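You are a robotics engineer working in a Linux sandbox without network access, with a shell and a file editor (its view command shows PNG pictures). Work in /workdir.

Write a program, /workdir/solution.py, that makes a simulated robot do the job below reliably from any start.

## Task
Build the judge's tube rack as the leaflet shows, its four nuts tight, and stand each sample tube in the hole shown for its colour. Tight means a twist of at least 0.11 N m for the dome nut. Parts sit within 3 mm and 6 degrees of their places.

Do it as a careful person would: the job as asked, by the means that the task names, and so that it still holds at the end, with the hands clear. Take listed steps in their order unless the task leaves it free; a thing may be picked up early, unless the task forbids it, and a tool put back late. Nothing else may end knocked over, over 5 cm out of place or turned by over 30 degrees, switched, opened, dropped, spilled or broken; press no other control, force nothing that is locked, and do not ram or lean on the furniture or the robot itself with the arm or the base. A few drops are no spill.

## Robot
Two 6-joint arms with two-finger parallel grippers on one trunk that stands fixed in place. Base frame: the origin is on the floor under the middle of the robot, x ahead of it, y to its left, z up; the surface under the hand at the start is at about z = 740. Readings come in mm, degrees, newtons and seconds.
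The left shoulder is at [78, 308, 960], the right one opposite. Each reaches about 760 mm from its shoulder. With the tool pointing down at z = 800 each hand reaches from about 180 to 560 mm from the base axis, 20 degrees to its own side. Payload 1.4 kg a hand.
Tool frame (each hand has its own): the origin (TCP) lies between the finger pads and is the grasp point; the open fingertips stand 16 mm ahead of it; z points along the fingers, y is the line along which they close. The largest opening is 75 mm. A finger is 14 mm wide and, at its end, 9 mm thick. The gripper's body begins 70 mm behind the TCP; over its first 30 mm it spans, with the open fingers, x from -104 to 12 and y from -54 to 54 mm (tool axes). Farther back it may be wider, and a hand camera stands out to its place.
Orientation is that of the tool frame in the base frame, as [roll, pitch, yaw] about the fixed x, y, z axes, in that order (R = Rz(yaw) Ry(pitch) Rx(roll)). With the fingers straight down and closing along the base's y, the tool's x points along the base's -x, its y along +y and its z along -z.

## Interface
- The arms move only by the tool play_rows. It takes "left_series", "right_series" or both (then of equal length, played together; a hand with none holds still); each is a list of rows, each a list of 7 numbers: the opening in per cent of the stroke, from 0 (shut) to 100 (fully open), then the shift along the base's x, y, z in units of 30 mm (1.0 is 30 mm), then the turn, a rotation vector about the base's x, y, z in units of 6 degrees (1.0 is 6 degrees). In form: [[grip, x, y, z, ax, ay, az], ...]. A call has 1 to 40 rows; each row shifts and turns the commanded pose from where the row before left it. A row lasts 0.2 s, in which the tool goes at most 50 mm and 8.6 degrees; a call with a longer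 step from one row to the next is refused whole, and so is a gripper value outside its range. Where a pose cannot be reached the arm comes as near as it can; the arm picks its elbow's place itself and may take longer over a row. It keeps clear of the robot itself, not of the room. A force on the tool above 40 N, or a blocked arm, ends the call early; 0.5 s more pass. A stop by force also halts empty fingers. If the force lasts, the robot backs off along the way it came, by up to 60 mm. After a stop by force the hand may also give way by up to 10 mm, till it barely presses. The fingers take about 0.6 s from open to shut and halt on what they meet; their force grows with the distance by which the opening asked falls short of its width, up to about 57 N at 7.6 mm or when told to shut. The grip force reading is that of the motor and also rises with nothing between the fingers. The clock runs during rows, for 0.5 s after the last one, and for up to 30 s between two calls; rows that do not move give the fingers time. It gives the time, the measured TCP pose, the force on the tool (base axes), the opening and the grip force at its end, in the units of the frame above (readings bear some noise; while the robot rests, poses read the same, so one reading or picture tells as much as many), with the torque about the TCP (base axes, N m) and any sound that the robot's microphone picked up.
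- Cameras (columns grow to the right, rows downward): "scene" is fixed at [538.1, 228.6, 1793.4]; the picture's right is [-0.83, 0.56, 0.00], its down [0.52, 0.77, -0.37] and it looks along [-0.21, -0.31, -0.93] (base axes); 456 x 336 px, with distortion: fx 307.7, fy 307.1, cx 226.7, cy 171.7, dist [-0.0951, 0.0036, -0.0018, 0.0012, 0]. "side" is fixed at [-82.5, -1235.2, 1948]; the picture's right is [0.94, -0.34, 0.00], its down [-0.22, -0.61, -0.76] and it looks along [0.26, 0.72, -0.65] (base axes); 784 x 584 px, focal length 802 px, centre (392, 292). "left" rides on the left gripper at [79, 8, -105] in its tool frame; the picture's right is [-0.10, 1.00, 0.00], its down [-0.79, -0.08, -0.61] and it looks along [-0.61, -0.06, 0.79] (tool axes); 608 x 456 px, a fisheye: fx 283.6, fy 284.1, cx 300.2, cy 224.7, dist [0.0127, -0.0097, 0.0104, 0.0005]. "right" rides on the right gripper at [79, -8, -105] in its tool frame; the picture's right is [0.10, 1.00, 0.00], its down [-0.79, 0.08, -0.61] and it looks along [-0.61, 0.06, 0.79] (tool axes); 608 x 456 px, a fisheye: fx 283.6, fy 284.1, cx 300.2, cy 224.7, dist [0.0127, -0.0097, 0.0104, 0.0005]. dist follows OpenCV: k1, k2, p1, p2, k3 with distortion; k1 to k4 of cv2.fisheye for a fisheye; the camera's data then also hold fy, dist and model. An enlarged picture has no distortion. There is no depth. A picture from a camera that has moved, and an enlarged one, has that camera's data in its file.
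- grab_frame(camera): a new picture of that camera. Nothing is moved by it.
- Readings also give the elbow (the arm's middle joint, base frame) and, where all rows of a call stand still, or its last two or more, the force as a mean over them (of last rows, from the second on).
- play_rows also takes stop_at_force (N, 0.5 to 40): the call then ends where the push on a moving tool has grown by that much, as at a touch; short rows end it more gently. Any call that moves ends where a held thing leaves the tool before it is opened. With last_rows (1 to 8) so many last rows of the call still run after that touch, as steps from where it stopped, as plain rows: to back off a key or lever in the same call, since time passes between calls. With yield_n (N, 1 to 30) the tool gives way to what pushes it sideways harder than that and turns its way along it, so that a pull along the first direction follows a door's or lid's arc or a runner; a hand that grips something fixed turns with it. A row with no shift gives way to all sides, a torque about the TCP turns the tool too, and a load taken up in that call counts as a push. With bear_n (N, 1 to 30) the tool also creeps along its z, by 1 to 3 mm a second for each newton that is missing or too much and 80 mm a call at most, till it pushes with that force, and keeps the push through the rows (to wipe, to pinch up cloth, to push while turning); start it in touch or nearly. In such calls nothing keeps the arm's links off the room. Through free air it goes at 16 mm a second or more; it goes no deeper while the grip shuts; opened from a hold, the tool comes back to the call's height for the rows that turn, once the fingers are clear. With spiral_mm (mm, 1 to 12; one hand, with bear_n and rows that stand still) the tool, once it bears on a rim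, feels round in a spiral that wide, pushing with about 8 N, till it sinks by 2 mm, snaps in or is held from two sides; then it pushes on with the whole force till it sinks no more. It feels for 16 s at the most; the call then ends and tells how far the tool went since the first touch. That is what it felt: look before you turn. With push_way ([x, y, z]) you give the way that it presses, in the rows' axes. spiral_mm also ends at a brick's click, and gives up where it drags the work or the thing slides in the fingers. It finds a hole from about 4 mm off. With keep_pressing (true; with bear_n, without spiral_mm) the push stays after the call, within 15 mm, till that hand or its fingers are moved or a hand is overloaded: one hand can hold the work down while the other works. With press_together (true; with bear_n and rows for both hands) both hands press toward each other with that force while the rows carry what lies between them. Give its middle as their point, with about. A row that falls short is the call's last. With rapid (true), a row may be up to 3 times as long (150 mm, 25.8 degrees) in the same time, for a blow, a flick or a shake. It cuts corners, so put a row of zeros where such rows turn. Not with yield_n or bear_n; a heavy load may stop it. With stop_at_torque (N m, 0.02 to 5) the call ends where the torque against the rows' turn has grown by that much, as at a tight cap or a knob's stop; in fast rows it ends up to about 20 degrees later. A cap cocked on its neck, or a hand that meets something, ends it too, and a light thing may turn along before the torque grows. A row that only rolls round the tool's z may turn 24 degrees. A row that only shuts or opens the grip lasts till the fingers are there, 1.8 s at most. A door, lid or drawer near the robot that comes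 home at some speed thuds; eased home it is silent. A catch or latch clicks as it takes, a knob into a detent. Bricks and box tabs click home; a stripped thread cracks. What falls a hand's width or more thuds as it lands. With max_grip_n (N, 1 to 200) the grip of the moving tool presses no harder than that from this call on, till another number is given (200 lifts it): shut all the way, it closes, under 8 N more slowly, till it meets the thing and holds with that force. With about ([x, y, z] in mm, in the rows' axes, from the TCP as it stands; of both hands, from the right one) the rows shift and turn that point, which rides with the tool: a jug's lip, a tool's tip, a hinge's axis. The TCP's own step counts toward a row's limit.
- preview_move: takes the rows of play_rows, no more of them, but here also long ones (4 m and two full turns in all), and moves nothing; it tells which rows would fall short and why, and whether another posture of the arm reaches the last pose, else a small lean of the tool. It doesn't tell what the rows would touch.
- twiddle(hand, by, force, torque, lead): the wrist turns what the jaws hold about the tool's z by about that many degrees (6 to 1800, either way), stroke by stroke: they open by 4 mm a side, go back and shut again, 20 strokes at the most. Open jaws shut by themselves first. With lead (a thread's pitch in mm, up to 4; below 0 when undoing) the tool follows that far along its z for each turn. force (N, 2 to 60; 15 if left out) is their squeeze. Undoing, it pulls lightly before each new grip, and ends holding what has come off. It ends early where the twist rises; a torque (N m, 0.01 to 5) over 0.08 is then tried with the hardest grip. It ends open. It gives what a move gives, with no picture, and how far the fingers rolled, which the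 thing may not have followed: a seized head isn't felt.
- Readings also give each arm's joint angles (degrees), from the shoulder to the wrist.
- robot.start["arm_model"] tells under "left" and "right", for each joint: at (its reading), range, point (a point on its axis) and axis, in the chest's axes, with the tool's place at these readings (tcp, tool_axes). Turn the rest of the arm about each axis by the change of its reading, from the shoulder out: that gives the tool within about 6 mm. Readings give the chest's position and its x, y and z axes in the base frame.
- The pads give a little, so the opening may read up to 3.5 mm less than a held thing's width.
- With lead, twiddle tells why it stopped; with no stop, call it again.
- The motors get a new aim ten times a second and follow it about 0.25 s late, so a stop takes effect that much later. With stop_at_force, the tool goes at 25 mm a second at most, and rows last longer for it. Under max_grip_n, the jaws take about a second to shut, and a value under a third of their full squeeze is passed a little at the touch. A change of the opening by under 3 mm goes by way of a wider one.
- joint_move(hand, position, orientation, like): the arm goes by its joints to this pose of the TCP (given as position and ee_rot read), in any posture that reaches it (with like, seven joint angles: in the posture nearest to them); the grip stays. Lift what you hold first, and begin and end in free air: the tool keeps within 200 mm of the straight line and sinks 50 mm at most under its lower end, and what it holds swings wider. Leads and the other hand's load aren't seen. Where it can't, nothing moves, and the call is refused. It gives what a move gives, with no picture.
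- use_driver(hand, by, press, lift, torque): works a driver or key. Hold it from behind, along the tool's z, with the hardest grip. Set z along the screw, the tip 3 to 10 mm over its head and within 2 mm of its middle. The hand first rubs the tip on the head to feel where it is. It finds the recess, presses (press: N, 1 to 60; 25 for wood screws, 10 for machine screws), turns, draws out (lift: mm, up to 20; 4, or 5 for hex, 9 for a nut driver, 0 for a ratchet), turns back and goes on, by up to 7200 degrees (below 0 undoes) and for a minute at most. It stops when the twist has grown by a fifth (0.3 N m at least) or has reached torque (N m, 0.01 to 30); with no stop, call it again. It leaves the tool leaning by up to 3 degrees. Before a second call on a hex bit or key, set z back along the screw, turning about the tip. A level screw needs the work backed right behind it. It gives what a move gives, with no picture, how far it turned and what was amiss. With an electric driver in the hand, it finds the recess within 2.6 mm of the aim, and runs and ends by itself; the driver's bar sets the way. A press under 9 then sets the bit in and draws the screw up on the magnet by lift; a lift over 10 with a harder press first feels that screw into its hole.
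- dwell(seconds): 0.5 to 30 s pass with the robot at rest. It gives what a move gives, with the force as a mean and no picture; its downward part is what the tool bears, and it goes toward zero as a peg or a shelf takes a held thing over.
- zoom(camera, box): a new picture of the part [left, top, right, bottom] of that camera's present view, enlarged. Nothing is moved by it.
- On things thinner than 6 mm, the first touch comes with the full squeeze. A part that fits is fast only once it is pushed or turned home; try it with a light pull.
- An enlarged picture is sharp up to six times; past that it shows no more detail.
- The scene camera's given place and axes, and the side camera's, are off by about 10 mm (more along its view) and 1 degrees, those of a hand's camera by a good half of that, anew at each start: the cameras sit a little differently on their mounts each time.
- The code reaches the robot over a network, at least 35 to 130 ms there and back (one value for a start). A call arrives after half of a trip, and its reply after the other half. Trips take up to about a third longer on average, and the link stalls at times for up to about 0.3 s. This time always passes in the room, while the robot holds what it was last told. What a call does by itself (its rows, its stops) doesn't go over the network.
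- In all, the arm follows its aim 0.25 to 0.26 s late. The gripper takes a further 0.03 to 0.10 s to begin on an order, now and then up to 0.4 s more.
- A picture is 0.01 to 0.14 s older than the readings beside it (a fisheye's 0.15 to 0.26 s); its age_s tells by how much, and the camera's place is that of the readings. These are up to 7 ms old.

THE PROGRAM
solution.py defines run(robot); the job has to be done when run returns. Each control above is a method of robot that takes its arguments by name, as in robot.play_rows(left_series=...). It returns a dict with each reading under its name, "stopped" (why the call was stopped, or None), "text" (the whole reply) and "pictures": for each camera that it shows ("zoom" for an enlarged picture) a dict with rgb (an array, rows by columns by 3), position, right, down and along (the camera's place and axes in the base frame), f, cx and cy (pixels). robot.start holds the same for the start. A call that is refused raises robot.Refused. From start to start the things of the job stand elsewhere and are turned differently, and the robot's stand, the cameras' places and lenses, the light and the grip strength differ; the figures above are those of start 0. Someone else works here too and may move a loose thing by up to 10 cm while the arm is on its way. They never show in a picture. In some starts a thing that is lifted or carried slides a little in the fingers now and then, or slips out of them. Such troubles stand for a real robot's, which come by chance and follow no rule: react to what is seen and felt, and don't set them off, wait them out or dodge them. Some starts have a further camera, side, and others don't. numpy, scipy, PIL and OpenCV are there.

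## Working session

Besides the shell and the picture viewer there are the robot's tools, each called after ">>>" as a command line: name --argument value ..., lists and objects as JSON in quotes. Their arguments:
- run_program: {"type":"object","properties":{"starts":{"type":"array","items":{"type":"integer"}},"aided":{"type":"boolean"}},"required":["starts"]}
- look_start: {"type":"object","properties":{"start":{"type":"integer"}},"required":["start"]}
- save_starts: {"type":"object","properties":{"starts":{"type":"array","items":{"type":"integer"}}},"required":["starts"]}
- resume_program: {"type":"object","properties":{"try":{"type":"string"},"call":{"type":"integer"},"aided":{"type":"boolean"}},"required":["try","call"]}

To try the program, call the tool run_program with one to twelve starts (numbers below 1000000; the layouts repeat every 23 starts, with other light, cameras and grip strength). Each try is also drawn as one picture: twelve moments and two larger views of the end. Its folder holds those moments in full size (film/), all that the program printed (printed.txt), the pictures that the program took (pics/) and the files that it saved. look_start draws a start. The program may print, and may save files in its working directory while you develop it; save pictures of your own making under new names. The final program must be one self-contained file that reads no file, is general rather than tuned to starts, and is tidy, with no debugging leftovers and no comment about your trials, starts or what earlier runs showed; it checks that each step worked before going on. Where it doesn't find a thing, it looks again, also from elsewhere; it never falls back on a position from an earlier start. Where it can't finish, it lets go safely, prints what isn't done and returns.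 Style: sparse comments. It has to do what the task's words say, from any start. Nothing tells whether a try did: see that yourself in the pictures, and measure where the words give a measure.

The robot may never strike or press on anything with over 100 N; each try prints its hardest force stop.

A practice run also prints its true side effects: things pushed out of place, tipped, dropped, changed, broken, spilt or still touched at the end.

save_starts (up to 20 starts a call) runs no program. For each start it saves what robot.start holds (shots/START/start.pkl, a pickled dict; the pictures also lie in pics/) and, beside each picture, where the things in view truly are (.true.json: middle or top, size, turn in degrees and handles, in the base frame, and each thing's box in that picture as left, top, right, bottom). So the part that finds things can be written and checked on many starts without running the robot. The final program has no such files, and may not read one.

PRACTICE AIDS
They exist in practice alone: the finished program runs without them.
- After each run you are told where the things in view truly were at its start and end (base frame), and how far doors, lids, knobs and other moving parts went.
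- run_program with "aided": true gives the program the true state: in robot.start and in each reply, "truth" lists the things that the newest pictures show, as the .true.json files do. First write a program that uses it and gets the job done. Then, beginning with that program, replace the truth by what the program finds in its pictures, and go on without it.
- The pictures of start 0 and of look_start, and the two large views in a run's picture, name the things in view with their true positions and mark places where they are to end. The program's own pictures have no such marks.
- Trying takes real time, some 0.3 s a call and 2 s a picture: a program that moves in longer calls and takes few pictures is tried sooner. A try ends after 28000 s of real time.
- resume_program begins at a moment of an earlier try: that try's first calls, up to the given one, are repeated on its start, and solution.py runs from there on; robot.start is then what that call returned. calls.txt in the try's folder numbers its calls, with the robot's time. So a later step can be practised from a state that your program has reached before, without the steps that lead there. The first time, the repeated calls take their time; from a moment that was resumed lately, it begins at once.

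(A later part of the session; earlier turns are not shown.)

```bash
cd /workdir && cat src/i_work.py src/j_job.py
```

```text
# ---------------------------------------------------------------- looking round

VIEWS = {  # x, y, z, heading, lean, roll
    "left": [(340, 140, 950, 50, -15, 20), (270, 160, 960, -15, 25, -20), (250, -50, 925, 0, 25, -5),
             (470, -90, 955, 0, 35, -30), (530, 50, 930, 10, 30, 15), (460, 80, 985, -60, 25, 0),
             (500, 180, 945, -35, 50, 30), (550, 70, 940, -60, 40, 35), (390, 320, 965, -90, -20, 25),
             (530, 440, 955, -30, 20, 15), (490, 430, 925, -45, 40, 5), (330, 460, 965, -65, 5, 15),
             (320, 460, 960, -35, 25, 30), (230, 460, 945, -20, 40, -5)],
    "right": [(470, -330, 935, 65, 35, 25), (360, -470, 950, 30, 50, -15), (440, -470, 930, 65, 15, -5),
              (470, -310, 930, 85, -20, -30), (420, -190, 940, 90, 25, -20), (510, -260, 940, 75, 40, -5),
              (510, -320, 1000, 55, 35, -35), (560, -140, 940, 65, 45, -30), (490, 40, 950, 25, 30, 30),
              (420, 40, 955, -10, 30, -35), (380, 30, 1020, 30, 25, 10), (360, 10, 935, 55, 45, 15),
              (260, 30, 945, -5, 30, -25), (270, -110, 935, 0, 30, 15)]}


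class Lost(Trouble):
    """A thing is not where it was thought to be."""


def parking(hand):
    return frame((270, 470 * hand.side, 990), facing(hand.side * 30 * DEG))


def look_round(hand, offset):
    pictures = []
    for view in VIEWS[hand.name]:
        hand.swing([hand.joints(frame(view[:3] + offset, facing(*np.array(view[3:]) * DEG)))], still=3)
        pictures.append(hand.look())
    hand.swing([hand.joints(parking(hand))])
    return pictures


def locate_resting(picture, pose, outline, reach):
    """Fits the outline of a thing that rests on level ground."""
    ground = frame(pose[:3, 3])
    score, moved = locate(picture, [ground], moved_outline(outline, inv(ground) @ pose), reach, (4, 4, 0.5, 0.1, 0.1, 15), ground)
    return score, moved @ inv(ground) @ pose


def examine_part(hand, part, scene):
    """Looks closely at a small part, to tell what it is and how it rests."""
    picture = mask_hand(hand.zoom(part.middle, 38))
    grounds = {scene.ground(point) for point in corners(frame(part.middle), 9, 9)}
    found = []
    for lying in (part.lying, not part.lying):
        for z in grounds:
            place = picture.at_height(picture.project(np.r_[part.middle[:2], scene.ground(part.middle)]), z)
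            for kind, (_, pose) in guesses([picture], place, 8.75, lying).items():
                score, pose = locate_resting(picture, pose, OUTLINES[kind], 1)
                found.append((score + 0.06 * (kind != "short") - 0.05 * lying, kind, pose))
        score, kind, pose = max(found, key=lambda option: option[0])
        if score > 0.72:
            break
    if score < 0.55:
        raise Lost("a small part is not where it was")
    part.kind, part.pose, part.examined = kind, pose, True


def examine_slab(hand, slab, load=None):
    """Measures anew where the rack or a loose plate is."""
    picture = mask_hand(hand.look())
    if load is not None:
        picture.hide(apply(picture.tool, load))
    resting = flat((*slab.place[:2], BASE_TOP if slab.kind == "base" else slab.place[2]), yaw_of(slab.pose))
    for reach, spins in ((3, (0,)), (20, range(-12, 13, 4))):
        score, pose = locate(picture, [resting @ flat((0, 0, 0), a * DEG) for a in spins], slab.outline, reach,
                             (3 * reach, 3 * reach, 2, 0.6, 0.6, reach), resting)
        if score > (0.5 if slab.kind == "base" else 0.35):
            slab.pose = pose
            return
    raise Lost(f"the {slab.kind} is not where it was")


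def examine_tube(hand, tube):
    picture = mask_hand(hand.zoom(apply(tube.pose, EZ * 105), 30))
    score, tube.pose = locate_resting(tube.channel(picture), tube.pose, tube.outline, 8)
    if score < 0.35:
        raise Lost("a tube is not where it was")


def examine_held(hand, thing, held):
    """Measures how a thing sits in the fingers. Returns its pose in the tool's axes."""
    pose = hand.tool @ held
    if thing.kind == "plate":
        picture, spread = mask_hand(hand.look()), (2, 2, 1.5, 2, 2, 1.5)
    else:
        length = SIZES[thing.kind][0]
        picture, spread = mask_hand(hand.zoom(apply(pose, EZ * length / 2), length / 2 + 12)), (1, 1, 1, 1.5, 1.5, 8)
    score, fitted = locate(thing.channel(picture), [pose], thing.outline, 2, spread, pose)
    return inv(hand.tool) @ fitted if score > 0.5 else held


def examine_seat(hand, rack, part):
    """Whether a part is seen in its place on the rack, and the pose that it has there."""
    pose = rack.pose @ part.pose
    if part.kind == "plate":
        score, fitted = locate(mask_hand(hand.look()), [pose], OUTLINES["slab"], 2, (2, 2, 4, 3, 3, 1), pose)
        return score > 0.35 and abs(apply(inv(pose) @ fitted, RODS)[:, 2]).max() < 4, fitted
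    picture = mask_hand(hand.zoom(apply(pose, EZ * (105 if part.kind == "tube" else SIZES[part.kind][0] / 2)), 30))
    if part.kind == "nut":
        trials = [pose @ flat(EZ * z, a * DEG) for a in range(0, 60, 10) for z in (0.5, 2.5, 4.5)]
        score, fitted = locate(picture, trials, part.outline, 1.5, (1, 1, 1.5, 2, 2, 10))
    else:
        score, fitted = locate(part.channel(picture), [pose], part.outline, 5 if part.kind == "tube" else 2, (2, 2, 1, 1, 1, 1), pose)
    return score > 0.45, fitted


# ---------------------------------------------------------------- picking and placing

def clear_above(hand, M, relief, opening, load=None, least=0):
    """The lowest pose above a given one that has room all round, or else the highest in reach."""
    found = M
    for height in range(10, 260, 10):
        cost, q = posture_cost(hand, shifted(M, EZ * height))
        if cost == np.inf:
            break
        found = shifted(M, EZ * height)
        if height >= least and clearance(hand, q, relief, opening, load, found) == MARGINS[0]:
            break
    return found


def short_of(hand, M):
    return hand.tool[2, 3] - M[2, 3]


class Worker:
    def __init__(self, robot):
        self.hands = [Hand(robot, name) for name in ("left", "right")]
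        self.scene, self.calibration = Scene(), Calibration(self.hands)
        self.surveys = 0
        self.hand = self.thing = self.held = self.gripped = self.rough = None

    @property
    def load(self):
        """Points on the held thing in the tool's axes. The heavy base is given room to sag."""
        if self.thing is None:
            return None
        return apply(self.held, box_points((-82, -50, -35), (82, 37, 0), 12) if self.thing.kind == "base" else self.thing.body)

    def carry(self, stopped=None):
        """Checks that a move ran to its end, and that what the hand held is still in it."""
        if self.thing and self.hand.opening < max(self.gripped - 4, self.gripped / 3):
            kind, self.thing = self.thing.kind, None
            raise Lost(f"a {kind} slipped out of the fingers")
        if stopped:
            raise Trouble("the arm was stopped")

    def rise(self, hand, least=0):
        relief = self.scene.relief(self.thing)
        self.carry(hand.glide(clear_above(hand, hand.tool, relief, max(hand.grip, hand.opening), self.load, least)))

    def go(self, hand, M):
        self.carry(travel(hand, M, self.scene.relief(self.thing), self.load))

    def park(self, hand):
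        if not hand.parked:
            self.rise(hand)
            self.go(hand, parking(hand))
            hand.parked = True

    def use(self, hand):
        for other in self.hands:
            if other is not hand:
                self.park(other)
        self.hand, hand.parked = hand, False

    def survey(self):
        """Looks over the table with both hands' cameras, from a little elsewhere each time."""
        for hand in self.hands:
            if self.scene.rack:
                self.park(hand)
            hand.grip, hand.parked = STROKE, True
            hand.swing([hand.joints(parking(hand))])
        offset = turn(EZ * 2.4 * self.surveys) @ np.array([22, 0, 12]) * (self.surveys > 0)
        pictures = [picture for hand in self.hands for picture in look_round(hand, offset)]
        self.surveys += 1
        self.take_in(pictures)

    def take_in(self, pictures):
        if self.scene.rack:
            self.scene.take_in_slabs([mask_hand(picture) for picture in pictures])
        else:
            self.calibration.begin(pictures)
            self.calibration.refine(pictures, self.scene.take_in_slabs(pictures), 10)
        if self.scene.rack:
            self.scene.take_in_rest(pictures)

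    def view(self, point):
        hand, M = plan_view(self.scene, self.hands, point)
        self.use(hand)
        hand.grip = 50
        self.go(hand, M)
        hand.play([], 1)
        return hand

    def examine(self, hand, thing):
        if thing.kind in ("base", "plate"):
            examine_slab(hand, thing)
        elif thing.kind == "tube":
            examine_tube(hand, thing)
        else:
            examine_part(hand, thing, self.scene)

    def pick(self, plan):
        """Picks a thing up. Returns False if a closer look calls for another plan."""
        thing, hand, hold = plan.thing, plan.hand, plan.hold
        self.use(hand)
        hand.grip = plan.pick.opening
        over = clear_above(hand, plan.pick.pose @ hold.tool, self.scene.relief(), hand.grip, least=60)
        self.go(hand, over)
        hand.play([], 1)
        before = copy.copy(thing)
        self.examine(hand, thing)
        if (thing.kind, thing.lying) != (before.kind, before.lying) or norm(thing.middle - before.middle) > 12:
            return False
        near = [pose for pose in hold.poses(thing) if apart(pose, plan.pick.pose)[1] < 32 * DEG]
        stance = best_stance(hand, hold.tool, near, self.scene.relief(thing), [hand.grip])
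        if stance.pose is None:
            return False
        grasp = stance.pose @ hold.tool
        self.carry(hand.glide(shifted(grasp, over[:3, 3] - (plan.pick.pose @ hold.tool)[:3, 3]), still=0))
        self.carry(hand.glide(shifted(grasp, EZ * 22)))
        hand.trim(shifted(grasp, EZ * 22), 1.0)
        self.carry(hand.onward(grasp, still=2))
        if short_of(hand, grasp) > 5:
            raise Trouble("the fingers met something on their way down")
        hand.trim(grasp, 0.7, 2)
        self.held = inv(hand.tool) @ stance.pose
        if thing.kind in SIZES:
            self.held[1, 3] = inv(hold.tool)[1, 3]
        if abs(grasp[2, 1]) > 0.1:
            hand.onward(shifted(grasp, -3 * EZ))
        hand.fingers(0, hold.force)
        if not max(-3.8, -hold.width / 2) < hand.opening - hold.width < 3 + 2 * hold.rough:
            hand.fingers(stance.opening)
            thing.examined = False
            raise Trouble(f"the fingers missed the {thing.kind}")
        self.thing, self.gripped, self.rough = thing, hand.opening, hold.rough
        self.scene.loose = [other for other in self.scene.loose if other is not thing]
        self.rise(hand, 20)
        return True

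    def let_go(self, opening):
        self.hand.fingers(opening)
        thing, self.thing = self.thing, None
        return thing

    def stance(self, goal):
        return goal.stance(self.hand, inv(self.held), self.gripped + 1, self.rough and self.thing.lying)

    def hover(self, goal, height):
        """Brings the held thing over its goal, measuring both. Returns the stance there."""
        hand = self.hand
        stance = self.stance(goal)
        if stance.pose is None:
            raise Trouble(f"the {goal.kind} cannot reach its place in this grip")
        spin = inv(goal.pose) @ stance.pose
        self.go(hand, clear_above(hand, shifted(stance.pose @ inv(self.held), EZ * height), self.scene.relief(self.thing),
                                  hand.opening, self.load))
        for _ in range(3 * (goal.kind != "base")):
            aim = shifted(goal.pose @ spin @ inv(self.held), EZ * height)
            self.carry(hand.glide(aim, still=2))
            hand.trim(aim, 1.0, 1)
            self.carry(hand.play([], 1))
            if not self.rough:
                self.held = examine_held(hand, self.thing, self.held)
            if goal.on_rack:
                examine_slab(hand, self.scene.rack, self.load)
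            length, angle = apart(hand.tool @ self.held, shifted(goal.pose @ spin, EZ * height))
            if length < 4 and angle < 4 * DEG:
                break
        stance.pose = goal.pose @ spin
        return stance

    def put_down(self, goal):
        """Sets the held thing down on the table."""
        hand = self.hand
        stance = self.hover(goal, 15)
        end = shifted(stance.pose @ inv(self.held), EZ * (stance.drop - 0.5))
        self.carry(hand.glide(end, 10, 2) if goal.kind == "base" else hand.onward(end, 6, 2))
        thing = self.let_go(stance.opening)
        thing.pose = stance.pose
        if thing.kind != "base":
            self.scene.loose.append(thing)
        self.rise(hand, 50)
        hand.play([], 1)
        self.examine(hand, thing)

    def thread_on(self, goal):
        """Lowers the held thing over a rod or into a hole of the rack, and lets go."""
        hand, rack = self.hand, self.scene.rack
        entry = {"plate": ROD_TIP + 4, "tube": 60}.get(goal.kind, ROD_TIP) - goal.local[2, 3]
        depth, leeway = (7, 5.5) if goal.kind == "nut" else (9, 3)
        for offset in ((0, 0), (0, 0), (2, 0), (-2, 0), (0, 2), (0, -2)):
            stance = self.hover(goal, entry + 10)
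            seat = stance.pose @ frame((*offset, 0)) @ inv(self.held)
            hand.trim(shifted(seat, EZ * (entry + 3)), 0.4)
            probe = shifted(seat, EZ * (entry - depth))
            self.carry(hand.onward(probe, 5, 2))
            if short_of(hand, probe) < leeway:
                break
            self.carry(hand.glide(shifted(seat, EZ * (entry + 10))))
        else:
            raise Trouble(f"the {goal.kind} does not go in")
        if goal.kind != "nut":
            self.carry(hand.onward(shifted(seat, EZ * (stance.drop + 1)), 10, 2))
        part = Thing(goal.kind, goal.local)
        part.colour = self.let_go(stance.opening).colour
        rack.parts.append(part)
        self.rise(hand, 30)
        hand.play([], 1)
        if not examine_seat(hand, rack, part)[0]:
            self.confirm(part)

    def confirm(self, part):
        """Looks at a part of the rack from elsewhere, and strikes it off if it is not there."""
        rack = self.scene.rack
        top = SIZES[part.kind][0] if part.kind in SIZES else 0
        hand = self.view(apply(rack.pose, part.place + EZ * top))
        examine_slab(hand, rack)
        if not examine_seat(hand, rack, part)[0]:
            rack.parts.remove(part)
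            raise Lost(f"a {part.kind} is not in its place")

    def screw_down(self, nut):
        """Turns a nut stroke by stroke till it seats, and tightens it."""
        rack = self.scene.rack
        hand, first, last = plan_strokes(self.scene, self.hands, nut)
        if hand is None:
            raise Trouble("no hand can turn a nut")

        def grip(heading, height):
            return nut_grip(apply(rack.pose, nut.place), heading, height)

        def arc(start, end, height, pace, **options):
            headings = start + (end - start) * eased(int(abs(end - start) / (pace * DEG)) + 1)
            return hand.play([hand.as_read(hand.joints(grip(a, height))) for a in headings], 1, **options)

        self.use(hand)
        hand.grip = NUT_GAP
        self.go(hand, clear_above(hand, grip(first, 3), self.scene.relief(), NUT_GAP, least=30))
        hand.play([], 1)
        examine_slab(hand, rack)
        there, pose = examine_seat(hand, rack, nut)
        if not there:
            return self.confirm(nut)
        sixth = 60 * DEG
        heading = first - (first - yaw_of(pose)) % sixth
        self.carry(hand.glide(grip(heading, 25), still=0))
        self.carry(hand.glide(grip(heading, 6), 10))
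        turned = 0
        while turned < 11 * 2 * np.pi:
            height = max(3, 6 - 0.8 * turned / (2 * np.pi))
            hand.fingers(0, 20)
            if not 12 < hand.opening < 18:
                hand.fingers(NUT_GAP)
                return self.confirm(nut)
            stopped = arc(heading, last, height - 2.5, 8, stop_at_torque=0.1)
            reached = heading + wrap(yaw_of(hand.tool) - np.pi - heading + 2.5) - 2.5
            turned += heading - reached
            hand.fingers(NUT_GAP)
            heading = first - (first - reached) % sixth
            self.carry(arc(reached, heading, height, 8))
            if stopped:
                examine_slab(hand, rack)
                hand.fingers(0, 200, 3)
                for _ in range(int((heading - last) / (4 * DEG))):
                    self.carry(arc(heading, heading - 4 * DEG, height, 4))
                    heading -= 4 * DEG
                    twists = [hand.twist]
                    while len(twists) < 4 and np.mean(twists) > 0.19:
                        hand.play([], 1)
                        twists.append(hand.twist)
                    nut.tight = len(twists) == 4 and np.mean(twists) > 0.22
                    if nut.tight:
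                        break
                self.carry(arc(heading, heading + 2 * DEG, height, 4))
                hand.fingers(NUT_GAP)
                if nut.tight:
                    self.rise(hand, 30)
                    hand.play([], 1)
                    examine_slab(hand, rack)
                    return self.confirm(nut) if not examine_seat(hand, rack, nut)[0] else None
                reached, heading = heading, first - (first - heading) % sixth
                self.carry(arc(reached, heading, height, 8))
        raise Trouble("a nut does not seat")


# ---------------------------------------------------------------- the job

class Job(Worker):
    def __init__(self, robot):
        super().__init__(robot)
        self.stale, self.sited = True, False

    def wanted_pairs(self):
        """The loose things that could go onto the rack next, each with its seat."""
        kind, seats = self.scene.rack.open_seats()
        things = sorted((thing for thing in self.scene.loose if thing.kind == kind), key=lambda thing: thing.place[0])
        return [(thing, seat) for seat in seats for thing in things
                if kind != "tube" or thing.colour == self.scene.colours[norm(HOLES - seat, axis=1).argmin()]]

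    def follow_lead(self):
        """Looks closely at a small part of doubtful kind, or at something that may be one."""
        scene = self.scene
        doubtful = [thing for thing in scene.loose if thing.kind in SMALL and not thing.examined]
        surplus = [thing for thing in doubtful if sum(other.kind == thing.kind for other in scene.loose) > scene.wanted(thing.kind)]
        if scene.rack.open_seats()[0] not in SMALL or not doubtful + scene.leads:
            raise Lost(f"no {scene.rack.open_seats()[0]} is to be seen")
        thing = (sorted(surplus or doubtful, key=lambda thing: thing.score) + scene.leads)[0]
        scene.leads = [lead for lead in scene.leads if lead is not thing]
        try:
            examine_part(self.view(thing.middle), thing, scene)
        except Trouble:
            scene.loose = [other for other in scene.loose if other is not thing]
        else:
            if thing not in scene.loose:
                scene.loose.append(thing)

    def move(self, plan):
        picked = self.pick(plan)
        if picked:
            (self.thread_on if plan.goal.on_rack else self.put_down)(plan.goal)
        return picked

    def advance(self):
        """Does the next thing that is to be done. Returns False if nothing is left."""
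        scene = self.scene
        if self.stale:
            self.survey()
            if not scene.rack or not scene.colours:
                raise Lost("the base or the leaflet is not to be seen")
            self.stale = False
        elif not self.sited:
            plan = plan_site(scene, self.hands)
            self.sited = not plan.hand or self.move(plan)
        elif any(part.kind == "nut" and not part.tight for part in scene.rack.parts):
            self.screw_down(next(part for part in scene.rack.parts if part.kind == "nut" and not part.tight))
        elif not scene.rack.open_seats()[1]:
            return False
        elif not self.wanted_pairs():
            self.follow_lead()
        else:
            plan = plan_part(scene, self.hands, self.wanted_pairs())
            if not plan.hand:
                raise Lost(f"no {scene.rack.open_seats()[0]} can be reached")
            self.move(plan)
        return True

    def recover(self, trouble):
        """Frees the hand after a step that went wrong."""
        hand = self.hand
        self.stale = self.stale or isinstance(trouble, Lost)
        if hand and not hand.parked:
            hand.shunned.append((hand.q, 1.0))
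            self.rise(hand, 20)
        if self.thing:
            for spot in free_spots(self.scene, self.hands, self.thing):
                goal = Goal(self.scene, self.thing, spot)
                if self.stance(goal).pose is not None:
                    return self.put_down(goal)

    def work(self):
        setbacks, trouble, most = 0, None, 0
        while setbacks < 6:
            try:
                if trouble:
                    trouble, last = None, trouble
                    self.recover(last)
                elif not self.advance():
                    break
            except Trouble as error:
                trouble, setbacks = error, setbacks + 1
                print("Setback:", error)
            built = sum(1 + part.tight for part in self.scene.rack.parts) if self.scene.rack else 0
            if built > most:
                most, setbacks = built, 0
        for hand in self.hands:
            self.park(hand)
        print("Still to do:", self.scene.rack.open_seats()[0])


def run(robot):
    Job(robot).work()
```

```bash
cd /workdir && cat dev/go.py dev/x_dev.py dev/x_run.py dev/build.py dev/x_common.py dev/t_v.py; wc -l runs/028_start26/log.txt
```

```text
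"""go.py [survey | RUN STEP]: builds the logging solution; prints the call to resume from."""
import sys,os,re,subprocess
os.chdir('/workdir'); a=sys.argv[1:]; res=None
if a==['survey']: res='survey'
elif a:
    res=f'/workdir/runs/{a[0]}/c{a[1]}.pkl'; log=open(f'runs/{a[0]}/log.txt').read()
    m=re.search(rf'STEP {a[1]} calls (\d+)',log)
    if m:
        base=re.search(r'BASE = (\d+)',open(f'runs/{a[0]}/solution.py').read()); call=int(base.group(1))+int(m.group(1))
    else: call=int(a[2])
    print('resume',a[0],'call',call)
open('dev/x_head.py','w').write(f'RESUME = {res!r}\nBASE = {call if len(a)>1 else 60 if a else 0}\n')
subprocess.run('python3 dev/build.py dev/x_head.py dev/x_common.py dev/x_dev.py dev/x_run.py',shell=True)
import sys, types, os, traceback
_mod = sys.modules.setdefault(__name__, types.ModuleType(__name__))
_out = open('log.txt', 'a'); _n = [0]; _now = [0.0]
def log(*a):
    print('%5.0f' % _now[0], *a, file=_out, flush=True)
def _who(k=2):
    f = sys._getframe(k); names = []
    while f and len(names) < 2:
        if not f.f_code.co_name.startswith(('_', '<', 'locate')): names.append(f.f_code.co_name)
        f = f.f_back
    return '.'.join(names[::-1])
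_locate = locate
def locate(picture, poses, outline, reach, spread, expected=None):
    score, pose = _locate(picture, poses, outline, reach, spread, expected)
    ref = poses[0] if expected is None else expected; _n[0] += 1
    log(' fit%03d' % _n[0], _who(), 'pic%d' % getattr(picture, 'number', -1), '%.2f' % score, (unstep(inv(ref) @ pose) / (1, 1, 1, DEG, DEG, DEG)).round(1))
    os.makedirs('fits', exist_ok=True); cv2.imwrite('fits/%03d.jpg' % _n[0], draw(picture, [(pose, outline)]))
    return score, pose
_picture = Hand.picture
def _pic(self, data):
    p = _picture(self, data); os.makedirs('shots', exist_ok=True); p.number = len(os.listdir('shots'))
    pickle.dump(slim(p) | dict(rgb=cv2.imencode('.png', p.rgb)[1]), open('shots/%d.pkl' % p.number, 'wb')); return p
Hand.picture = _pic
_read = Hand.read
def _rd(self, reply):
    _read(self, reply); _now[0] = reply['time']
    if hasattr(self, 'aim'):
        log('  ', self.name[0], _who(3), self.tool[:3, 3].round(1), 'lag', (self.reading[:3, 3] - getattr(self, '_goal', self.aim)[:3, 3]).round(1), 'F', self.force.round(0), 'Mz %.2f' % reply[self.name + '_moment'][2], 'op', self.opening, reply['stopped'] or '')
Hand.read = _rd
_rows = Hand.rows
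def _rw(self, poses):
    self._goal = poses[-1]; return _rows(self, poses)
Hand.rows = _rw
class _P(pickle.Pickler):
    def persistent_id(self, o):
        if o is _robot[0]: return 'robot'
        if isinstance(o, type) and o.__module__ == __name__: return 'class ' + o.__name__
class _U(pickle.Unpickler):
    def persistent_load(self, k): return _robot[0] if k == 'robot' else globals()[k[6:]]
_robot = [None]
def checkpoint(job, name):
    job.calibration.sightings = []
    for h in job.hands:
        h.reply = {k: v for k, v in h.reply.items() if k != 'pictures'}
        if h.lens is not None: h.lens.rgb = h.lens.free = None; h.lens.cache = {}
    _P(open(f'{name}.pkl', 'wb')).dump(job); log('CHECKPOINT', name, 'time', _now[0], 'cpu %.0f' % time.process_time())
def restore(robot, path):
    _robot[0] = robot; return _U(open(path, 'rb')).load()
def from_survey(robot, cls, n):
    _robot[0] = robot; job = cls(robot); hands, _ = load_state(f'/workdir/runs/019_start{n}/state.pkl', robot)
    for h, g in zip(job.hands, hands): h.__dict__.update({k: v for k, v in g.__dict__.items() if k in ('slack', 'grip', 'reading', 'q', 'aim', 'opening')}); h.parked = True
    pics = [fat(d, job.hands) for d in pickle.load(open(f'/workdir/runs/019_start{n}/log.pkl', 'rb'))]
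    for h in job.hands: h.lens = copy.copy(next(p for p in pics if p.hand is h))
    job.surveys = 1; job.take_in(pics); return job
START = int(os.getcwd().split('start')[-1].split('_')[0]) if 'start' in os.getcwd() else 0
class _Robot:
    def __init__(s, r): s._r, s.start, s.Refused, s.n = r, r.start, r.Refused, 0; s.seen = {}
    def __getattr__(s, k):
        f = getattr(s._r, k)
        def call(**a):
            s.n += 1; r = f(**a)
            if 'time' in r: _now[0] = r['time']
            if k == 'play_rows':
                for l in r['text'].split('\n'):
                    if 'sound' in l or 'heard' in l or 'out of reach' in l: log('TEXT', l[:200])
            if r.get('truth') and 'pictures' in r and k != 'play_rows':
                pickle.dump((_now[0], r['truth']), open('truth.pkl', 'ab'))
            return r
        return call
def _lean(M): return np.degrees(np.arccos(-M[2, 2]))
_move, _advance, _recover, _take_in = Job.move, Job.advance, Job.recover, Job.take_in
def _mv(self, p):
    log('PLAN', p.thing.kind, p.thing.colour or '', 'lying' * bool(p.thing.lying), p.thing.place.round(), p.hand.name, 'lean %.0f' % _lean(p.hold.tool), 'rough' * p.hold.rough, 'cost %.1f' % p.cost, '->', 'rack' * p.goal.on_rack, p.goal.local[:3, 3].round(), 'drop', p.end.drop)
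    return _move(self, p)
_k = [0]
def _adv(self):
    _k[0] += 1; checkpoint(self, 'c%d' % _k[0]); log('STEP', _k[0], 'calls', _robot[0].n, 'parts', len(self.scene.rack.parts) if self.scene.rack else None)
    return _advance(self)
def _rec(self, t):
    log('TROUBLE', type(t).__name__, t, '@', '>'.join(f.name for f in traceback.extract_tb(t.__traceback__) if f.name[0] != '_')); return _recover(self, t)
def _ti(self, pics):
    _take_in(self, pics); sc = self.scene
    log('SURVEY', [p.number for p in pics[:1] if hasattr(p, 'number')], sc.complete(), sc.rack and (sc.rack.place.round(), round(yaw_of(sc.rack.pose) / DEG)), sc.colours, ' '.join('%s%.0f(%.0f,%.0f)' % (t.kind[0], 100 * t.score, *t.place[:2]) for t in sc.loose), '|', ' '.join('%s%.0f(%.0f,%.0f)' % (t.kind[0], 100 * t.score, *t.place[:2]) for t in sc.leads))
Job.move, Job.advance, Job.recover, Job.take_in = _mv, _adv, _rec, _ti
def run(robot):
    robot = _robot[0] = _Robot(robot)
    if RESUME == 'survey': job = from_survey(robot, Job, START); job.stale = False
    elif RESUME: job = restore(robot, RESUME); upgrade(job, robot)
    else: job = Job(robot)
    job.work(); log('END calls', robot.n, 'cpu %.0f' % time.process_time())
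def upgrade(job, robot):
    job.__class__ = Job; fresh = Job(robot); fresh.stale = False; fresh.sited = True
    for o, f in [(job, fresh), (job.scene, fresh.scene)] + list(zip(job.hands, fresh.hands)) + [(t, Thing('short', np.eye(4))) for t in job.scene.loose + job.scene.leads + ([job.scene.rack] + job.scene.rack.parts if job.scene.rack else [])]:
        for k, v in f.__dict__.items(): o.__dict__.setdefault(k, v)
    if job.scene.table is None: job.scene.table = getattr(job.scene, 'area', None)
import glob,sys,os
os.chdir('/workdir')
s=''.join(open(f).read() for f in sorted(glob.glob('src/*.py')))
open('dev/S.py','w').write(s)
for t in sys.argv[1:]: s+='\n\n'+open(t).read()
open('solution.py','w').write(s)
import pickle, time
np.set_printoptions(precision=2, suppress=True, linewidth=160)
def truths(r, name):
    t = r['truth']; out = {}
    for v in (t.values() if isinstance(t, dict) else [t]):
        for o in (v['things'] if isinstance(v, dict) else v):
            if name in o['name']: out[tuple(o['centre'])] = o
    return list(out.values())
def save_state(name, hands, **more):
    pickle.dump(dict(hands=[{k: v for k, v in h.__dict__.items() if k not in ('robot', 'model')} | {'scaled': h.model.scaled} for h in hands], **more), open(name, 'wb'))
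def load_state(name, robot):
    d = pickle.load(open(name, 'rb')); hands = [Hand(robot, n) for n in ('left', 'right')]
    for h, s in zip(hands, d['hands']):
        s = dict(s); h.model.set(s.pop('scaled')); h.__dict__.update(s)
    return hands, d
def slim(p):
    return dict(rgb=p.rgb, focal=p.focal, centre=p.centre, lens=p.lens, pose=p.pose, q=p.q, causes=p.causes, hand=p.hand.name, opening=p.opening, tool=p.tool)
def fat(d, hands=None):
    data = dict(rgb=d['rgb'], f=d['focal'][0], fy=d['focal'][1], cx=d['centre'][0], cy=d['centre'][1], position=d['pose'][:3, 3], right=d['pose'][:3, 0], down=d['pose'][:3, 1], along=d['pose'][:3, 2])
    if d['lens'] is not None: data.update(model='fisheye', dist=d['lens'][:4][::-1])
    p = Picture(data); p.q, p.causes, p.opening, p.tool = d['q'], d['causes'], d['opening'], d['tool']
    if hands:
        p.hand = hands[d['hand'] == 'right']; p.tool = p.hand.model.frames(p.q, p.causes)[6]; p.pose = p.tool @ p.hand.model.mount
    return p
def draw(p, items, scale=1):
    im = cv2.resize(p.rgb[:, :, ::-1], None, fx=scale, fy=scale, interpolation=cv2.INTER_CUBIC)
    for pose, outline in items:
        rows = seen_from(p, pose, outline)
        if not len(rows): continue
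        uv, _ = lay_over(p, pose, rows)
        for u, ok in zip(uv, p.shows(uv)):
            cv2.circle(im, np.int32(np.clip((u + .5) * scale - .5, -999, 9999) * 16), 12, (0, 0, 255) if ok else (255, 200, 0), -1, cv2.LINE_AA, 4)
    return im
LOG = []
def note(tag, p):
    LOG.append(slim(p) | dict(tag=tag)); pickle.dump(LOG, open('log.pkl', 'wb')); return p
def say(tag, h):
    r = h.reply; n = h.name
    print(tag, 't%.0f' % r['time'], h.tool[:3, 3].round(1), 'F', h.force, 'M', r[n + '_moment'], 'op', h.opening, r[n + '_grip_force'], r['stopped'] or '')
def refit(h, pose, outline, tag='fit', spread=(8, 8, 3, .7, .7, 3), window=5):
    h.play([], 1); f = mask_hand(note(tag, h.look()))
    new, info = fit(f, pose, outline, spread, window)
    print(tag, unstep(inv(pose) @ new) / (1, 1, 1, DEG, DEG, DEG), np.round(support(f, new, outline), 2)); return new, f
def basic_relief(st):
    r = Relief()
    for k, M in st['marks']:
        r.block(apply(M, SLAB[:, :3]), M[2, 3])
        if k == 'base':
            for c in RODS: r.post(apply(M, c), 3, 819)
    r.block(grid((270, 410), (-265, -100)), 860); r.block(grid((730, 1000), (-60, 390)), 1050)
    return r
import pickle,cv2,sys,numpy as np
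from mont import mont
run=sys.argv[1]; ims=[cv2.imdecode(pickle.load(open(f'../runs/{run}/shots/{n}.pkl','rb'))['rgb'],1)[:,:,::-1] for n in sys.argv[4:]]
mont(ims,int(sys.argv[2]),'/workdir/dev/v.png',float(sys.argv[3]))
418 runs/028_start26/log.txt
```

```bash
cd /workdir && sed -n 112,230p runs/028_start26/log.txt | cut -c1-200
```

```text
  770    r screw_down.arc [ 472.7 -133.6  831.2] lag [ 2.8 -1.7  0.2] F [7. 4. 0.] Mz -0.03 op 23.5 
  772    r screw_down.fingers [ 472.2 -134.2  831.6] lag [ 1.8 -0.9  0.6] F [4. 2. 1.] Mz 0.01 op 14.5 
  777    r screw_down.arc [ 471.9 -133.9  831.2] lag [ 2.  -1.9  3.1] F [ 4. -1.  6.] Mz 0.01 op 14.5 
  779    r screw_down.fingers [ 471.1 -132.7  829.5] lag [ 1.8 -2.1  1.4] F [-2. -1.  2.] Mz 0.01 op 23.4 
  783    r screw_down.arc [ 473.  -132.8  830.8] lag [ 3.1 -1.   0.2] F [-2. -0.  0.] Mz -0.03 op 23.4 
  784    r screw_down.fingers [ 472.3 -133.4  831.6] lag [ 1.9 -0.1  0.9] F [3. 1. 0.] Mz -0.04 op 14.7 
  790    r screw_down.arc [ 471.8 -133.7  830.4] lag [ 1.9 -1.7  2.7] F [-8. -3.  1.] Mz -0.02 op 14.7 
  791    r screw_down.fingers [ 471.  -131.9  829.7] lag [ 1.7 -1.4  1.9] F [ 2. -0.  1.] Mz 0.05 op 23.4 
  795    r screw_down.arc [ 473.3 -132.6  829.6] lag [ 3.5 -0.8 -0.7] F [ 5.  3. -1.] Mz -0.05 op 23.4 
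  797    r screw_down.fingers [ 472.5 -133.8  830. ] lag [ 2.1 -0.5 -0.3] F [-1.  0. -0.] Mz -0.02 op 14.4 
  802    r screw_down.arc [ 472.4 -133.9  829.6] lag [ 2.5 -1.9  2.1] F [-8. -2.  0.] Mz 0.07 op 14.5 
  804    r screw_down.fingers [ 471.6 -132.1  829.5] lag [ 2.3 -1.5  2. ] F [ 3. -0.  2.] Mz 0.04 op 23.4 
  808    r screw_down.arc [ 473.4 -132.9  829.4] lag [ 3.5 -1.  -0.7] F [ 5.  2. -1.] Mz 0.01 op 23.4 
  810    r screw_down.fingers [ 473.2 -133.1  830.8] lag [2.8 0.2 0.7] F [2. 1. 1.] Mz 0.01 op 14.5 
  814    r screw_down.arc [ 472.3 -134.2  830. ] lag [ 2.4 -2.2  2.8] F [ 2. -1.  6.] Mz 0.01 op 14.5 
  816    r screw_down.fingers [ 471.7 -132.5  829.2] lag [ 2.4 -1.9  1.9] F [3. 0. 4.] Mz 0.04 op 23.4 
  820    r screw_down.arc [ 473.9 -133.3  830.1] lag [ 4.  -1.5  0.3] F [ 4.  3. -1.] Mz -0.01 op 23.4 
  822    r screw_down.fingers [ 473.1 -133.5  831. ] lag [ 2.7 -0.2  1.2] F [-2. -1.  1.] Mz 0.03 op 14.4 
  827    r screw_down.arc [ 472.4 -134.1  830.3] lag [ 2.5 -2.1  3.3] F [ 3. -0.  7.] Mz 0.01 op 14.4 
  828    r screw_down.fingers [ 472.2 -132.4  829.3] lag [ 2.9 -1.8  2.2] F [ 4. -1.  5.] Mz 0.05 op 23.4 
  832    r screw_down.arc [ 474.2 -133.3  830.1] lag [ 4.3 -1.5  0.4] F [ 2.  0. -1.] Mz -0.02 op 23.4 
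  834    r screw_down.fingers [ 473.  -133.6  830.3] lag [ 2.6 -0.3  0.6] F [3. 2. 2.] Mz -0.02 op 14.5 
  839    r screw_down.arc [ 472.8 -134.3  829.7] lag [ 2.8 -2.3  2.7] F [-2. -1.  2.] Mz 0.02 op 14.5 
  841    r screw_down.fingers [ 471.7 -132.5  829.3] lag [ 2.4 -1.9  2.3] F [-2. -2.  2.] Mz 0.03 op 23.6 
  845    r screw_down.arc [ 475.5 -133.6  829.4] lag [ 5.6 -1.8 -0.3] F [-1. -1. -0.] Mz -0.03 op 23.6 
  847    r screw_down.fingers [ 473.7 -133.5  830. ] lag [ 3.3 -0.2  0.4] F [-2. -1. -0.] Mz -0.02 op 14.6 
  853    r screw_down.arc [ 473.3 -135.2  829.3] lag [ 3.3 -3.2  2.2] F [-2. -0.  2.] Mz 0.00 op 14.6 
  854    r screw_down.fingers [ 472.2 -133.6  829.5] lag [ 2.9 -3.   2.5] F [-5. -2.  2.] Mz 0.06 op 23.7 
  858    r screw_down.arc [ 474.9 -133.5  829.7] lag [ 5.  -1.7  0.1] F [ 3.  1. -2.] Mz -0.03 op 23.7 
  860    r screw_down.fingers [ 473.7 -133.5  830.7] lag [ 3.3 -0.2  1.2] F [-6. -3. -0.] Mz 0.01 op 14.6 
  866    r screw_down.arc [ 473.  -134.6  830.3] lag [ 3.  -2.6  3.3] F [5. 0. 2.] Mz 0.02 op 14.6 
  867    r screw_down.fingers [ 473.1 -132.8  829.5] lag [ 3.8 -2.2  2.5] F [-2. -1.  1.] Mz 0.02 op 23.8 
  872    r screw_down.arc [ 474.8 -134.5  830.5] lag [ 4.8 -2.7  0.7] F [-1. -1. -0.] Mz -0.03 op 23.8 
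  873    r screw_down.fingers [ 473.3 -134.6  830.7] lag [ 2.9 -1.3  1. ] F [4. 2. 1.] Mz 0.05 op 14.7 
  879    r screw_down.arc [ 472.9 -134.   830.1] lag [ 3.  -2.   3.1] F [2. 0. 4.] Mz 0.00 op 14.7 
  880    r screw_down.fingers [ 472.5 -132.9  829.2] lag [ 3.2 -2.3  2.2] F [-0. -0.  4.] Mz 0.03 op 23.7 
  884    r screw_down.arc [ 476.3 -132.4  829.7] lag [ 6.4 -0.6 -0.1] F [7. 3. 1.] Mz -0.05 op 23.7 
  886    r screw_down.fingers [ 474.6 -133.2  830. ] lag [4.2 0.  0.4] F [-4. -1.  1.] Mz 0.01 op 14.6 
  891    r screw_down.arc [ 473.9 -135.5  829.6] lag [ 3.9 -3.5  2.6] F [ 3. -1.  4.] Mz 0.00 op 14.7 
  892    r screw_down.fingers [ 472.3 -133.7  829.3] lag [ 2.9 -3.1  2.3] F [ 2. -1.  4.] Mz 0.02 op 23.3 
  896    r screw_down.arc [ 476.5 -133.4  829.6] lag [ 6.6 -1.6 -0.1] F [4. 2. 2.] Mz -0.05 op 23.3 
  898    r screw_down.fingers [ 475.  -134.   829.9] lag [ 4.6 -0.8  0.3] F [-5. -3.  0.] Mz 0.01 op 14.6 
  905    r screw_down.arc [ 474.9 -135.4  829.9] lag [ 4.4 -3.2  5. ] F [-3. -2. -0.] Mz -0.04 op 14.7 stopped in row 13 (right hand): the torque grew by the amount asked; the commanded pose is now th
  906    r screw_down.fingers [ 474.5 -133.8  830.1] lag [0.2 0.2 0.2] F [-4. -1. -0.] Mz -0.02 op 23.6 
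  910    r screw_down.arc [ 470.9 -132.9  828.8] lag [ 1.  -1.  -0.8] F [-3. -2.  1.] Mz 0.00 op 23.5 
  910  fit017 screw_down.examine_slab pic14 0.79 [-2.9 -1.9 -1.5 -0.   0.3 -2.5]
  912    r screw_down.fingers [ 472.7 -134.3  829.2] lag [ 2.3 -0.9 -0.6] F [5. 1. 1.] Mz 0.00 op 13.9 
  913    r screw_down.arc [ 473.7 -135.3  829.1] lag [ 0.8 -1.9  0.4] F [-5. -2. -0.] Mz 0.08 op 13.9 
  915    r screw_down.arc [ 473.2 -134.8  829.4] lag [ 0.3 -1.6  0.5] F [4. 2. 2.] Mz 0.15 op 13.9 
  917    r screw_down.arc [ 473.1 -134.7  829.3] lag [ 0.2 -1.5  0.4] F [4. 2. 3.] Mz 0.13 op 13.9 
  918    r screw_down.arc [ 473.5 -134.8  829.4] lag [ 0.6 -1.6  0.5] F [3. 0. 1.] Mz 0.18 op 13.9 
  920    r screw_down.arc [ 474.1 -134.9  829.3] lag [ 1.2 -1.7  0.4] F [-4. -1.  0.] Mz 0.16 op 13.9 
  922    r screw_down.arc [ 474.1 -135.3  829.2] lag [ 1.1 -2.1  0.4] F [-5. -2.  1.] Mz 0.25 op 13.9 
  922    r advance.screw_down [ 474.1 -135.2  829.3] lag [ 1.1 -2.   0.4] F [-4. -1.  0.] Mz 0.19 op 13.9 
  923    r advance.screw_down [ 474.  -135.2  829.4] lag [ 1.  -2.   0.5] F [-3. -2.  0.] Mz 0.14 op 13.9 
  924    r advance.screw_down [ 474.  -135.2  829.4] lag [ 1.  -2.   0.5] F [-3. -2. -0.] Mz 0.17 op 13.9 
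  926    r screw_down.arc [ 473.8 -134.8  829.4] lag [ 0.9 -1.6  0.5] F [-2. -2.  1.] Mz 0.23 op 13.9 
  926    r advance.screw_down [ 473.4 -134.6  829.3] lag [ 0.5 -1.4  0.5] F [-2. -2.  0.] Mz 0.20 op 13.9 
  927    r advance.screw_down [ 473.4 -134.6  829.3] lag [ 0.5 -1.4  0.5] F [-1. -2.  1.] Mz 0.17 op 13.9 
  928    r advance.screw_down [ 473.3 -134.5  829.3] lag [ 0.4 -1.3  0.5] F [-1. -1.  1.] Mz 0.13 op 13.9 
  930    r screw_down.arc [ 473.3 -134.3  829.5] lag [ 0.4 -1.1  0.6] F [10.  4.  4.] Mz 0.11 op 13.9 
  931    r screw_down.arc [ 473.1 -134.9  829.2] lag [ 0.2 -1.7  0.3] F [4. 0. 3.] Mz 0.19 op 13.9 
  933    r screw_down.arc [ 473.3 -134.7  829.1] lag [ 0.3 -1.4  0.3] F [-9. -4.  1.] Mz 0.27 op 13.9 
  933    r advance.screw_down [ 473.4 -134.5  829.3] lag [ 0.4 -1.2  0.5] F [-4. -3. -0.] Mz 0.17 op 13.9 
  934    r advance.screw_down [ 473.4 -134.5  829.3] lag [ 0.4 -1.2  0.5] F [-5. -2.  1.] Mz 0.19 op 13.9 
  935    r advance.screw_down [ 473.4 -134.5  829.3] lag [ 0.4 -1.2  0.5] F [-4. -2.  1.] Mz 0.16 op 13.9 
  936    r screw_down.arc [ 473.2 -134.5  829.3] lag [ 0.3 -1.2  0.4] F [-6. -2. -1.] Mz 0.11 op 13.9 
  938    r screw_down.arc [ 473.8 -134.6  829.6] lag [ 0.9 -1.3  0.7] F [11.  4.  2.] Mz 0.14 op 13.9 
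  939    r screw_down.arc [ 473.6 -135.2  829.2] lag [ 0.7 -2.   0.2] F [-2. -1. -0.] Mz 0.20 op 13.9 
  940    r advance.screw_down [ 473.6 -135.1  829.2] lag [ 0.7 -1.9  0.2] F [-2. -1.  1.] Mz 0.20 op 13.9 
  941    r advance.screw_down [ 473.6 -135.1  829.2] lag [ 0.7 -1.9  0.2] F [-2. -1.  0.] Mz 0.16 op 13.9 
  942    r screw_down.arc [ 473.4 -135.   829.1] lag [ 0.4 -1.8  0.1] F [-4. -2.  0.] Mz 0.13 op 13.9 
  944    r screw_down.arc [ 473.4 -134.9  829.3] lag [ 0.4 -1.6  0.4] F [ 0.  0. -0.] Mz 0.12 op 13.9 
  945    r screw_down.arc [ 472.8 -135.4  829.2] lag [-0.2 -2.1  0.2] F [1. 1. 2.] Mz 0.18 op 13.9 
  947    r screw_down.arc [ 472.9 -135.4  829.3] lag [-0.1 -2.1  0.2] F [5. 0. 3.] Mz 0.19 op 13.9 
  948    r screw_down.arc [ 472.5 -134.4  829.2] lag [-0.4 -1.2  0.3] F [2. 0. 2.] Mz 0.12 op 13.9 
  950    r screw_down.arc [ 472.5 -134.4  829.4] lag [-0.5 -1.1  0.5] F [5. 1. 2.] Mz 0.20 op 13.9 
  950    r advance.screw_down [ 472.5 -134.2  829.4] lag [-0.5 -1.   0.5] F [4. 2. 1.] Mz 0.12 op 13.9 
  952    r screw_down.arc [ 472.8 -134.6  829.3] lag [-0.2 -1.3  0.5] F [3. 0. 3.] Mz 0.22 op 13.9 
  952    r advance.screw_down [ 472.8 -134.4  829.3] lag [-0.3 -1.2  0.5] F [4. 1. 2.] Mz 0.19 op 13.9 
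  953    r advance.screw_down [ 472.8 -134.4  829.3] lag [-0.3 -1.2  0.5] F [3. 1. 0.] Mz 0.21 op 13.9 
  954    r advance.screw_down [ 472.8 -134.4  829.3] lag [-0.3 -1.2  0.5] F [2. 0. 3.] Mz 0.16 op 13.9 
  956    r screw_down.arc [ 472.6 -134.5  829.4] lag [-0.3 -1.2  0.5] F [5. 0. 1.] Mz 0.21 op 13.9 
  956    r advance.screw_down [ 472.6 -134.5  829.1] lag [-0.3 -1.2  0.5] F [6. 2. 2.] Mz 0.19 op 13.9 
  957    r advance.screw_down [ 472.6 -134.5  829. ] lag [-0.3 -1.2  0.4] F [5. 1. 1.] Mz 0.15 op 13.9 
  959    r screw_down.arc [ 472.9 -135.1  829. ] lag [-0.  -1.8  0.1] F [3. 1. 2.] Mz 0.18 op 13.9 
  960    r screw_down.arc [ 472.5 -134.7  829.1] lag [-0.5 -1.4  0.1] F [5. 1. 2.] Mz 0.20 op 13.9 
  961    r advance.screw_down [ 472.5 -134.6  829.1] lag [-0.5 -1.4  0.1] F [5. 1. 2.] Mz 0.18 op 13.9 
  963    r screw_down.arc [ 472.8 -135.7  828.5] lag [-0.2 -2.4 -0.4] F [-3. -1.  3.] Mz 0.15 op 13.9 
  964    r screw_down.arc [ 472.5 -134.9  828.8] lag [-0.5 -1.6 -0.1] F [4. 1. 2.] Mz 0.08 op 13.9 
  966    r screw_down.arc [ 473.2 -135.3  829. ] lag [ 0.3 -2.   0.1] F [ 2. -0.  2.] Mz 0.10 op 13.9 
  967    r screw_down.arc [ 472.6 -135.   829. ] lag [-0.4 -1.7  0.1] F [5. 2. 4.] Mz 0.13 op 13.9 
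  969    r screw_down.arc [ 472.6 -135.9  829. ] lag [-0.4 -2.6  0. ] F [4. 0. 4.] Mz 0.19 op 13.9 
  970    r screw_down.arc [ 472.4 -135.4  829.1] lag [-0.6 -2.1  0.2] F [-4. -2.  0.] Mz 0.17 op 13.9 
  972    r screw_down.arc [ 472.5 -135.4  828.9] lag [-0.5 -2.1 -0. ] F [ 4. -0.  4.] Mz 0.19 op 13.9 
  973    r screw_down.arc [ 473.  -136.6  829.3] lag [-0.1 -3.3  0.3] F [4. 1. 1.] Mz 0.24 op 13.9 
  974    r advance.screw_down [ 473.  -136.6  829.3] lag [-0.1 -3.3  0.3] F [4. 1. 1.] Mz 0.24 op 13.9 
  975    r advance.screw_down [ 473.  -136.6  829.3] lag [-0.1 -3.3  0.3] F [4. 0. 2.] Mz 0.25 op 13.9 
  976    r advance.screw_down [ 472.9 -136.5  829.3] lag [-0.1 -3.2  0.3] F [3. 1. 2.] Mz 0.26 op 13.9 
  977    r screw_down.arc [ 472.5 -135.2  829.1] lag [-0.5 -1.9  0.1] F [-4. -1.  0.] Mz 0.06 op 13.9 
  978    r screw_down.fingers [ 471.9 -135.9  829.3] lag [-1.  -2.2  0.1] F [ 3. -0.  3.] Mz 0.00 op 23.9 
  980    r glide.line [ 470.6 -136.3  857.6] lag [-1.4 -0.3 -1.6] F [ 0.  0. -2.] Mz -0.02 op 23.9 
  981    r advance.screw_down [ 470.5 -136.   857.1] lag [-1.3 -0.3 -1.6] F [ 2.  0. -1.] Mz -0.02 op 23.9 
  981  fit018 screw_down.examine_slab pic15 0.14 [ 2.1  0.9 -0.4  0.  -0.  -0.2]
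  981  fit019 screw_down.examine_slab pic15 0.47 [ 3.3 -8.7  0.9 -0.  -0.2 -9.6]
  981 TROUBLE Lost the base is not where it was @ work>advance>screw_down>examine_slab
  983    r glide.line [ 468.2 -136.8  874. ] lag [-2.3 -0.7 -3. ] F [-4. -1. -1.] Mz -0.03 op 23.9 
  983 CHECKPOINT c3 time 983.0 cpu 20
  983 STEP 3 calls 217 parts 11
  985    l survey.swing [268.  470.6 992.8] lag [-2.   0.7  2.8] F [ 0. -0. -1.] Mz -0.01 op 75.1 
  986    r glide.line [ 466.9 -137.4  880.7] lag [-1.4 -0.5 -3.4] F [ 0.  1. -0.] Mz -0.04 op 23.9 
  990    r go.travel [ 270.2 -469.9  988.8] lag [ 0.2  0.1 -1.2] F [ 2. -1.  0.] Mz 0.00 op 23.9 
  992    r survey.swing [ 270.3 -469.5  989.1] lag [ 0.3  0.5 -1. ] F [ 2. -2.  1.] Mz -0.01 op 75.1 
  996    l look_round.swing [321.3 156.2 965.7] lag [-2.4  1.4  3.7] F [-1.  1. -1.] Mz -0.03 op 75.1 
  999    l look_round.swing [251.  176.4 974.4] lag [-2.7  1.6  2.4] F [2. 0. 1.] Mz -0.04 op 75.1 
 1002    l look_round.swing [232.3 -34.6 938.6] lag [-1.5  0.6  1.6] F [-0.  3. -1.] Mz -0.02 op 75.1 
 1005    l look_round.swing [449.7 -76.1 970.5] lag [-4.1 -0.8  3.5] F [-3.  4. -2.] Mz 0.02 op 75.1 
 1007    l look_round.swing [512.8  64.4 942.2] lag [-1.  -0.5  0.2] F [ 4. -2.  1.] Mz 0.00 op 75.1 
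 1011    l look_round.swing [442.4  95.4 999.7] lag [-1.3  0.6  2.7] F [-0. -1. -1.] Mz 0.02 op 75.1 
```

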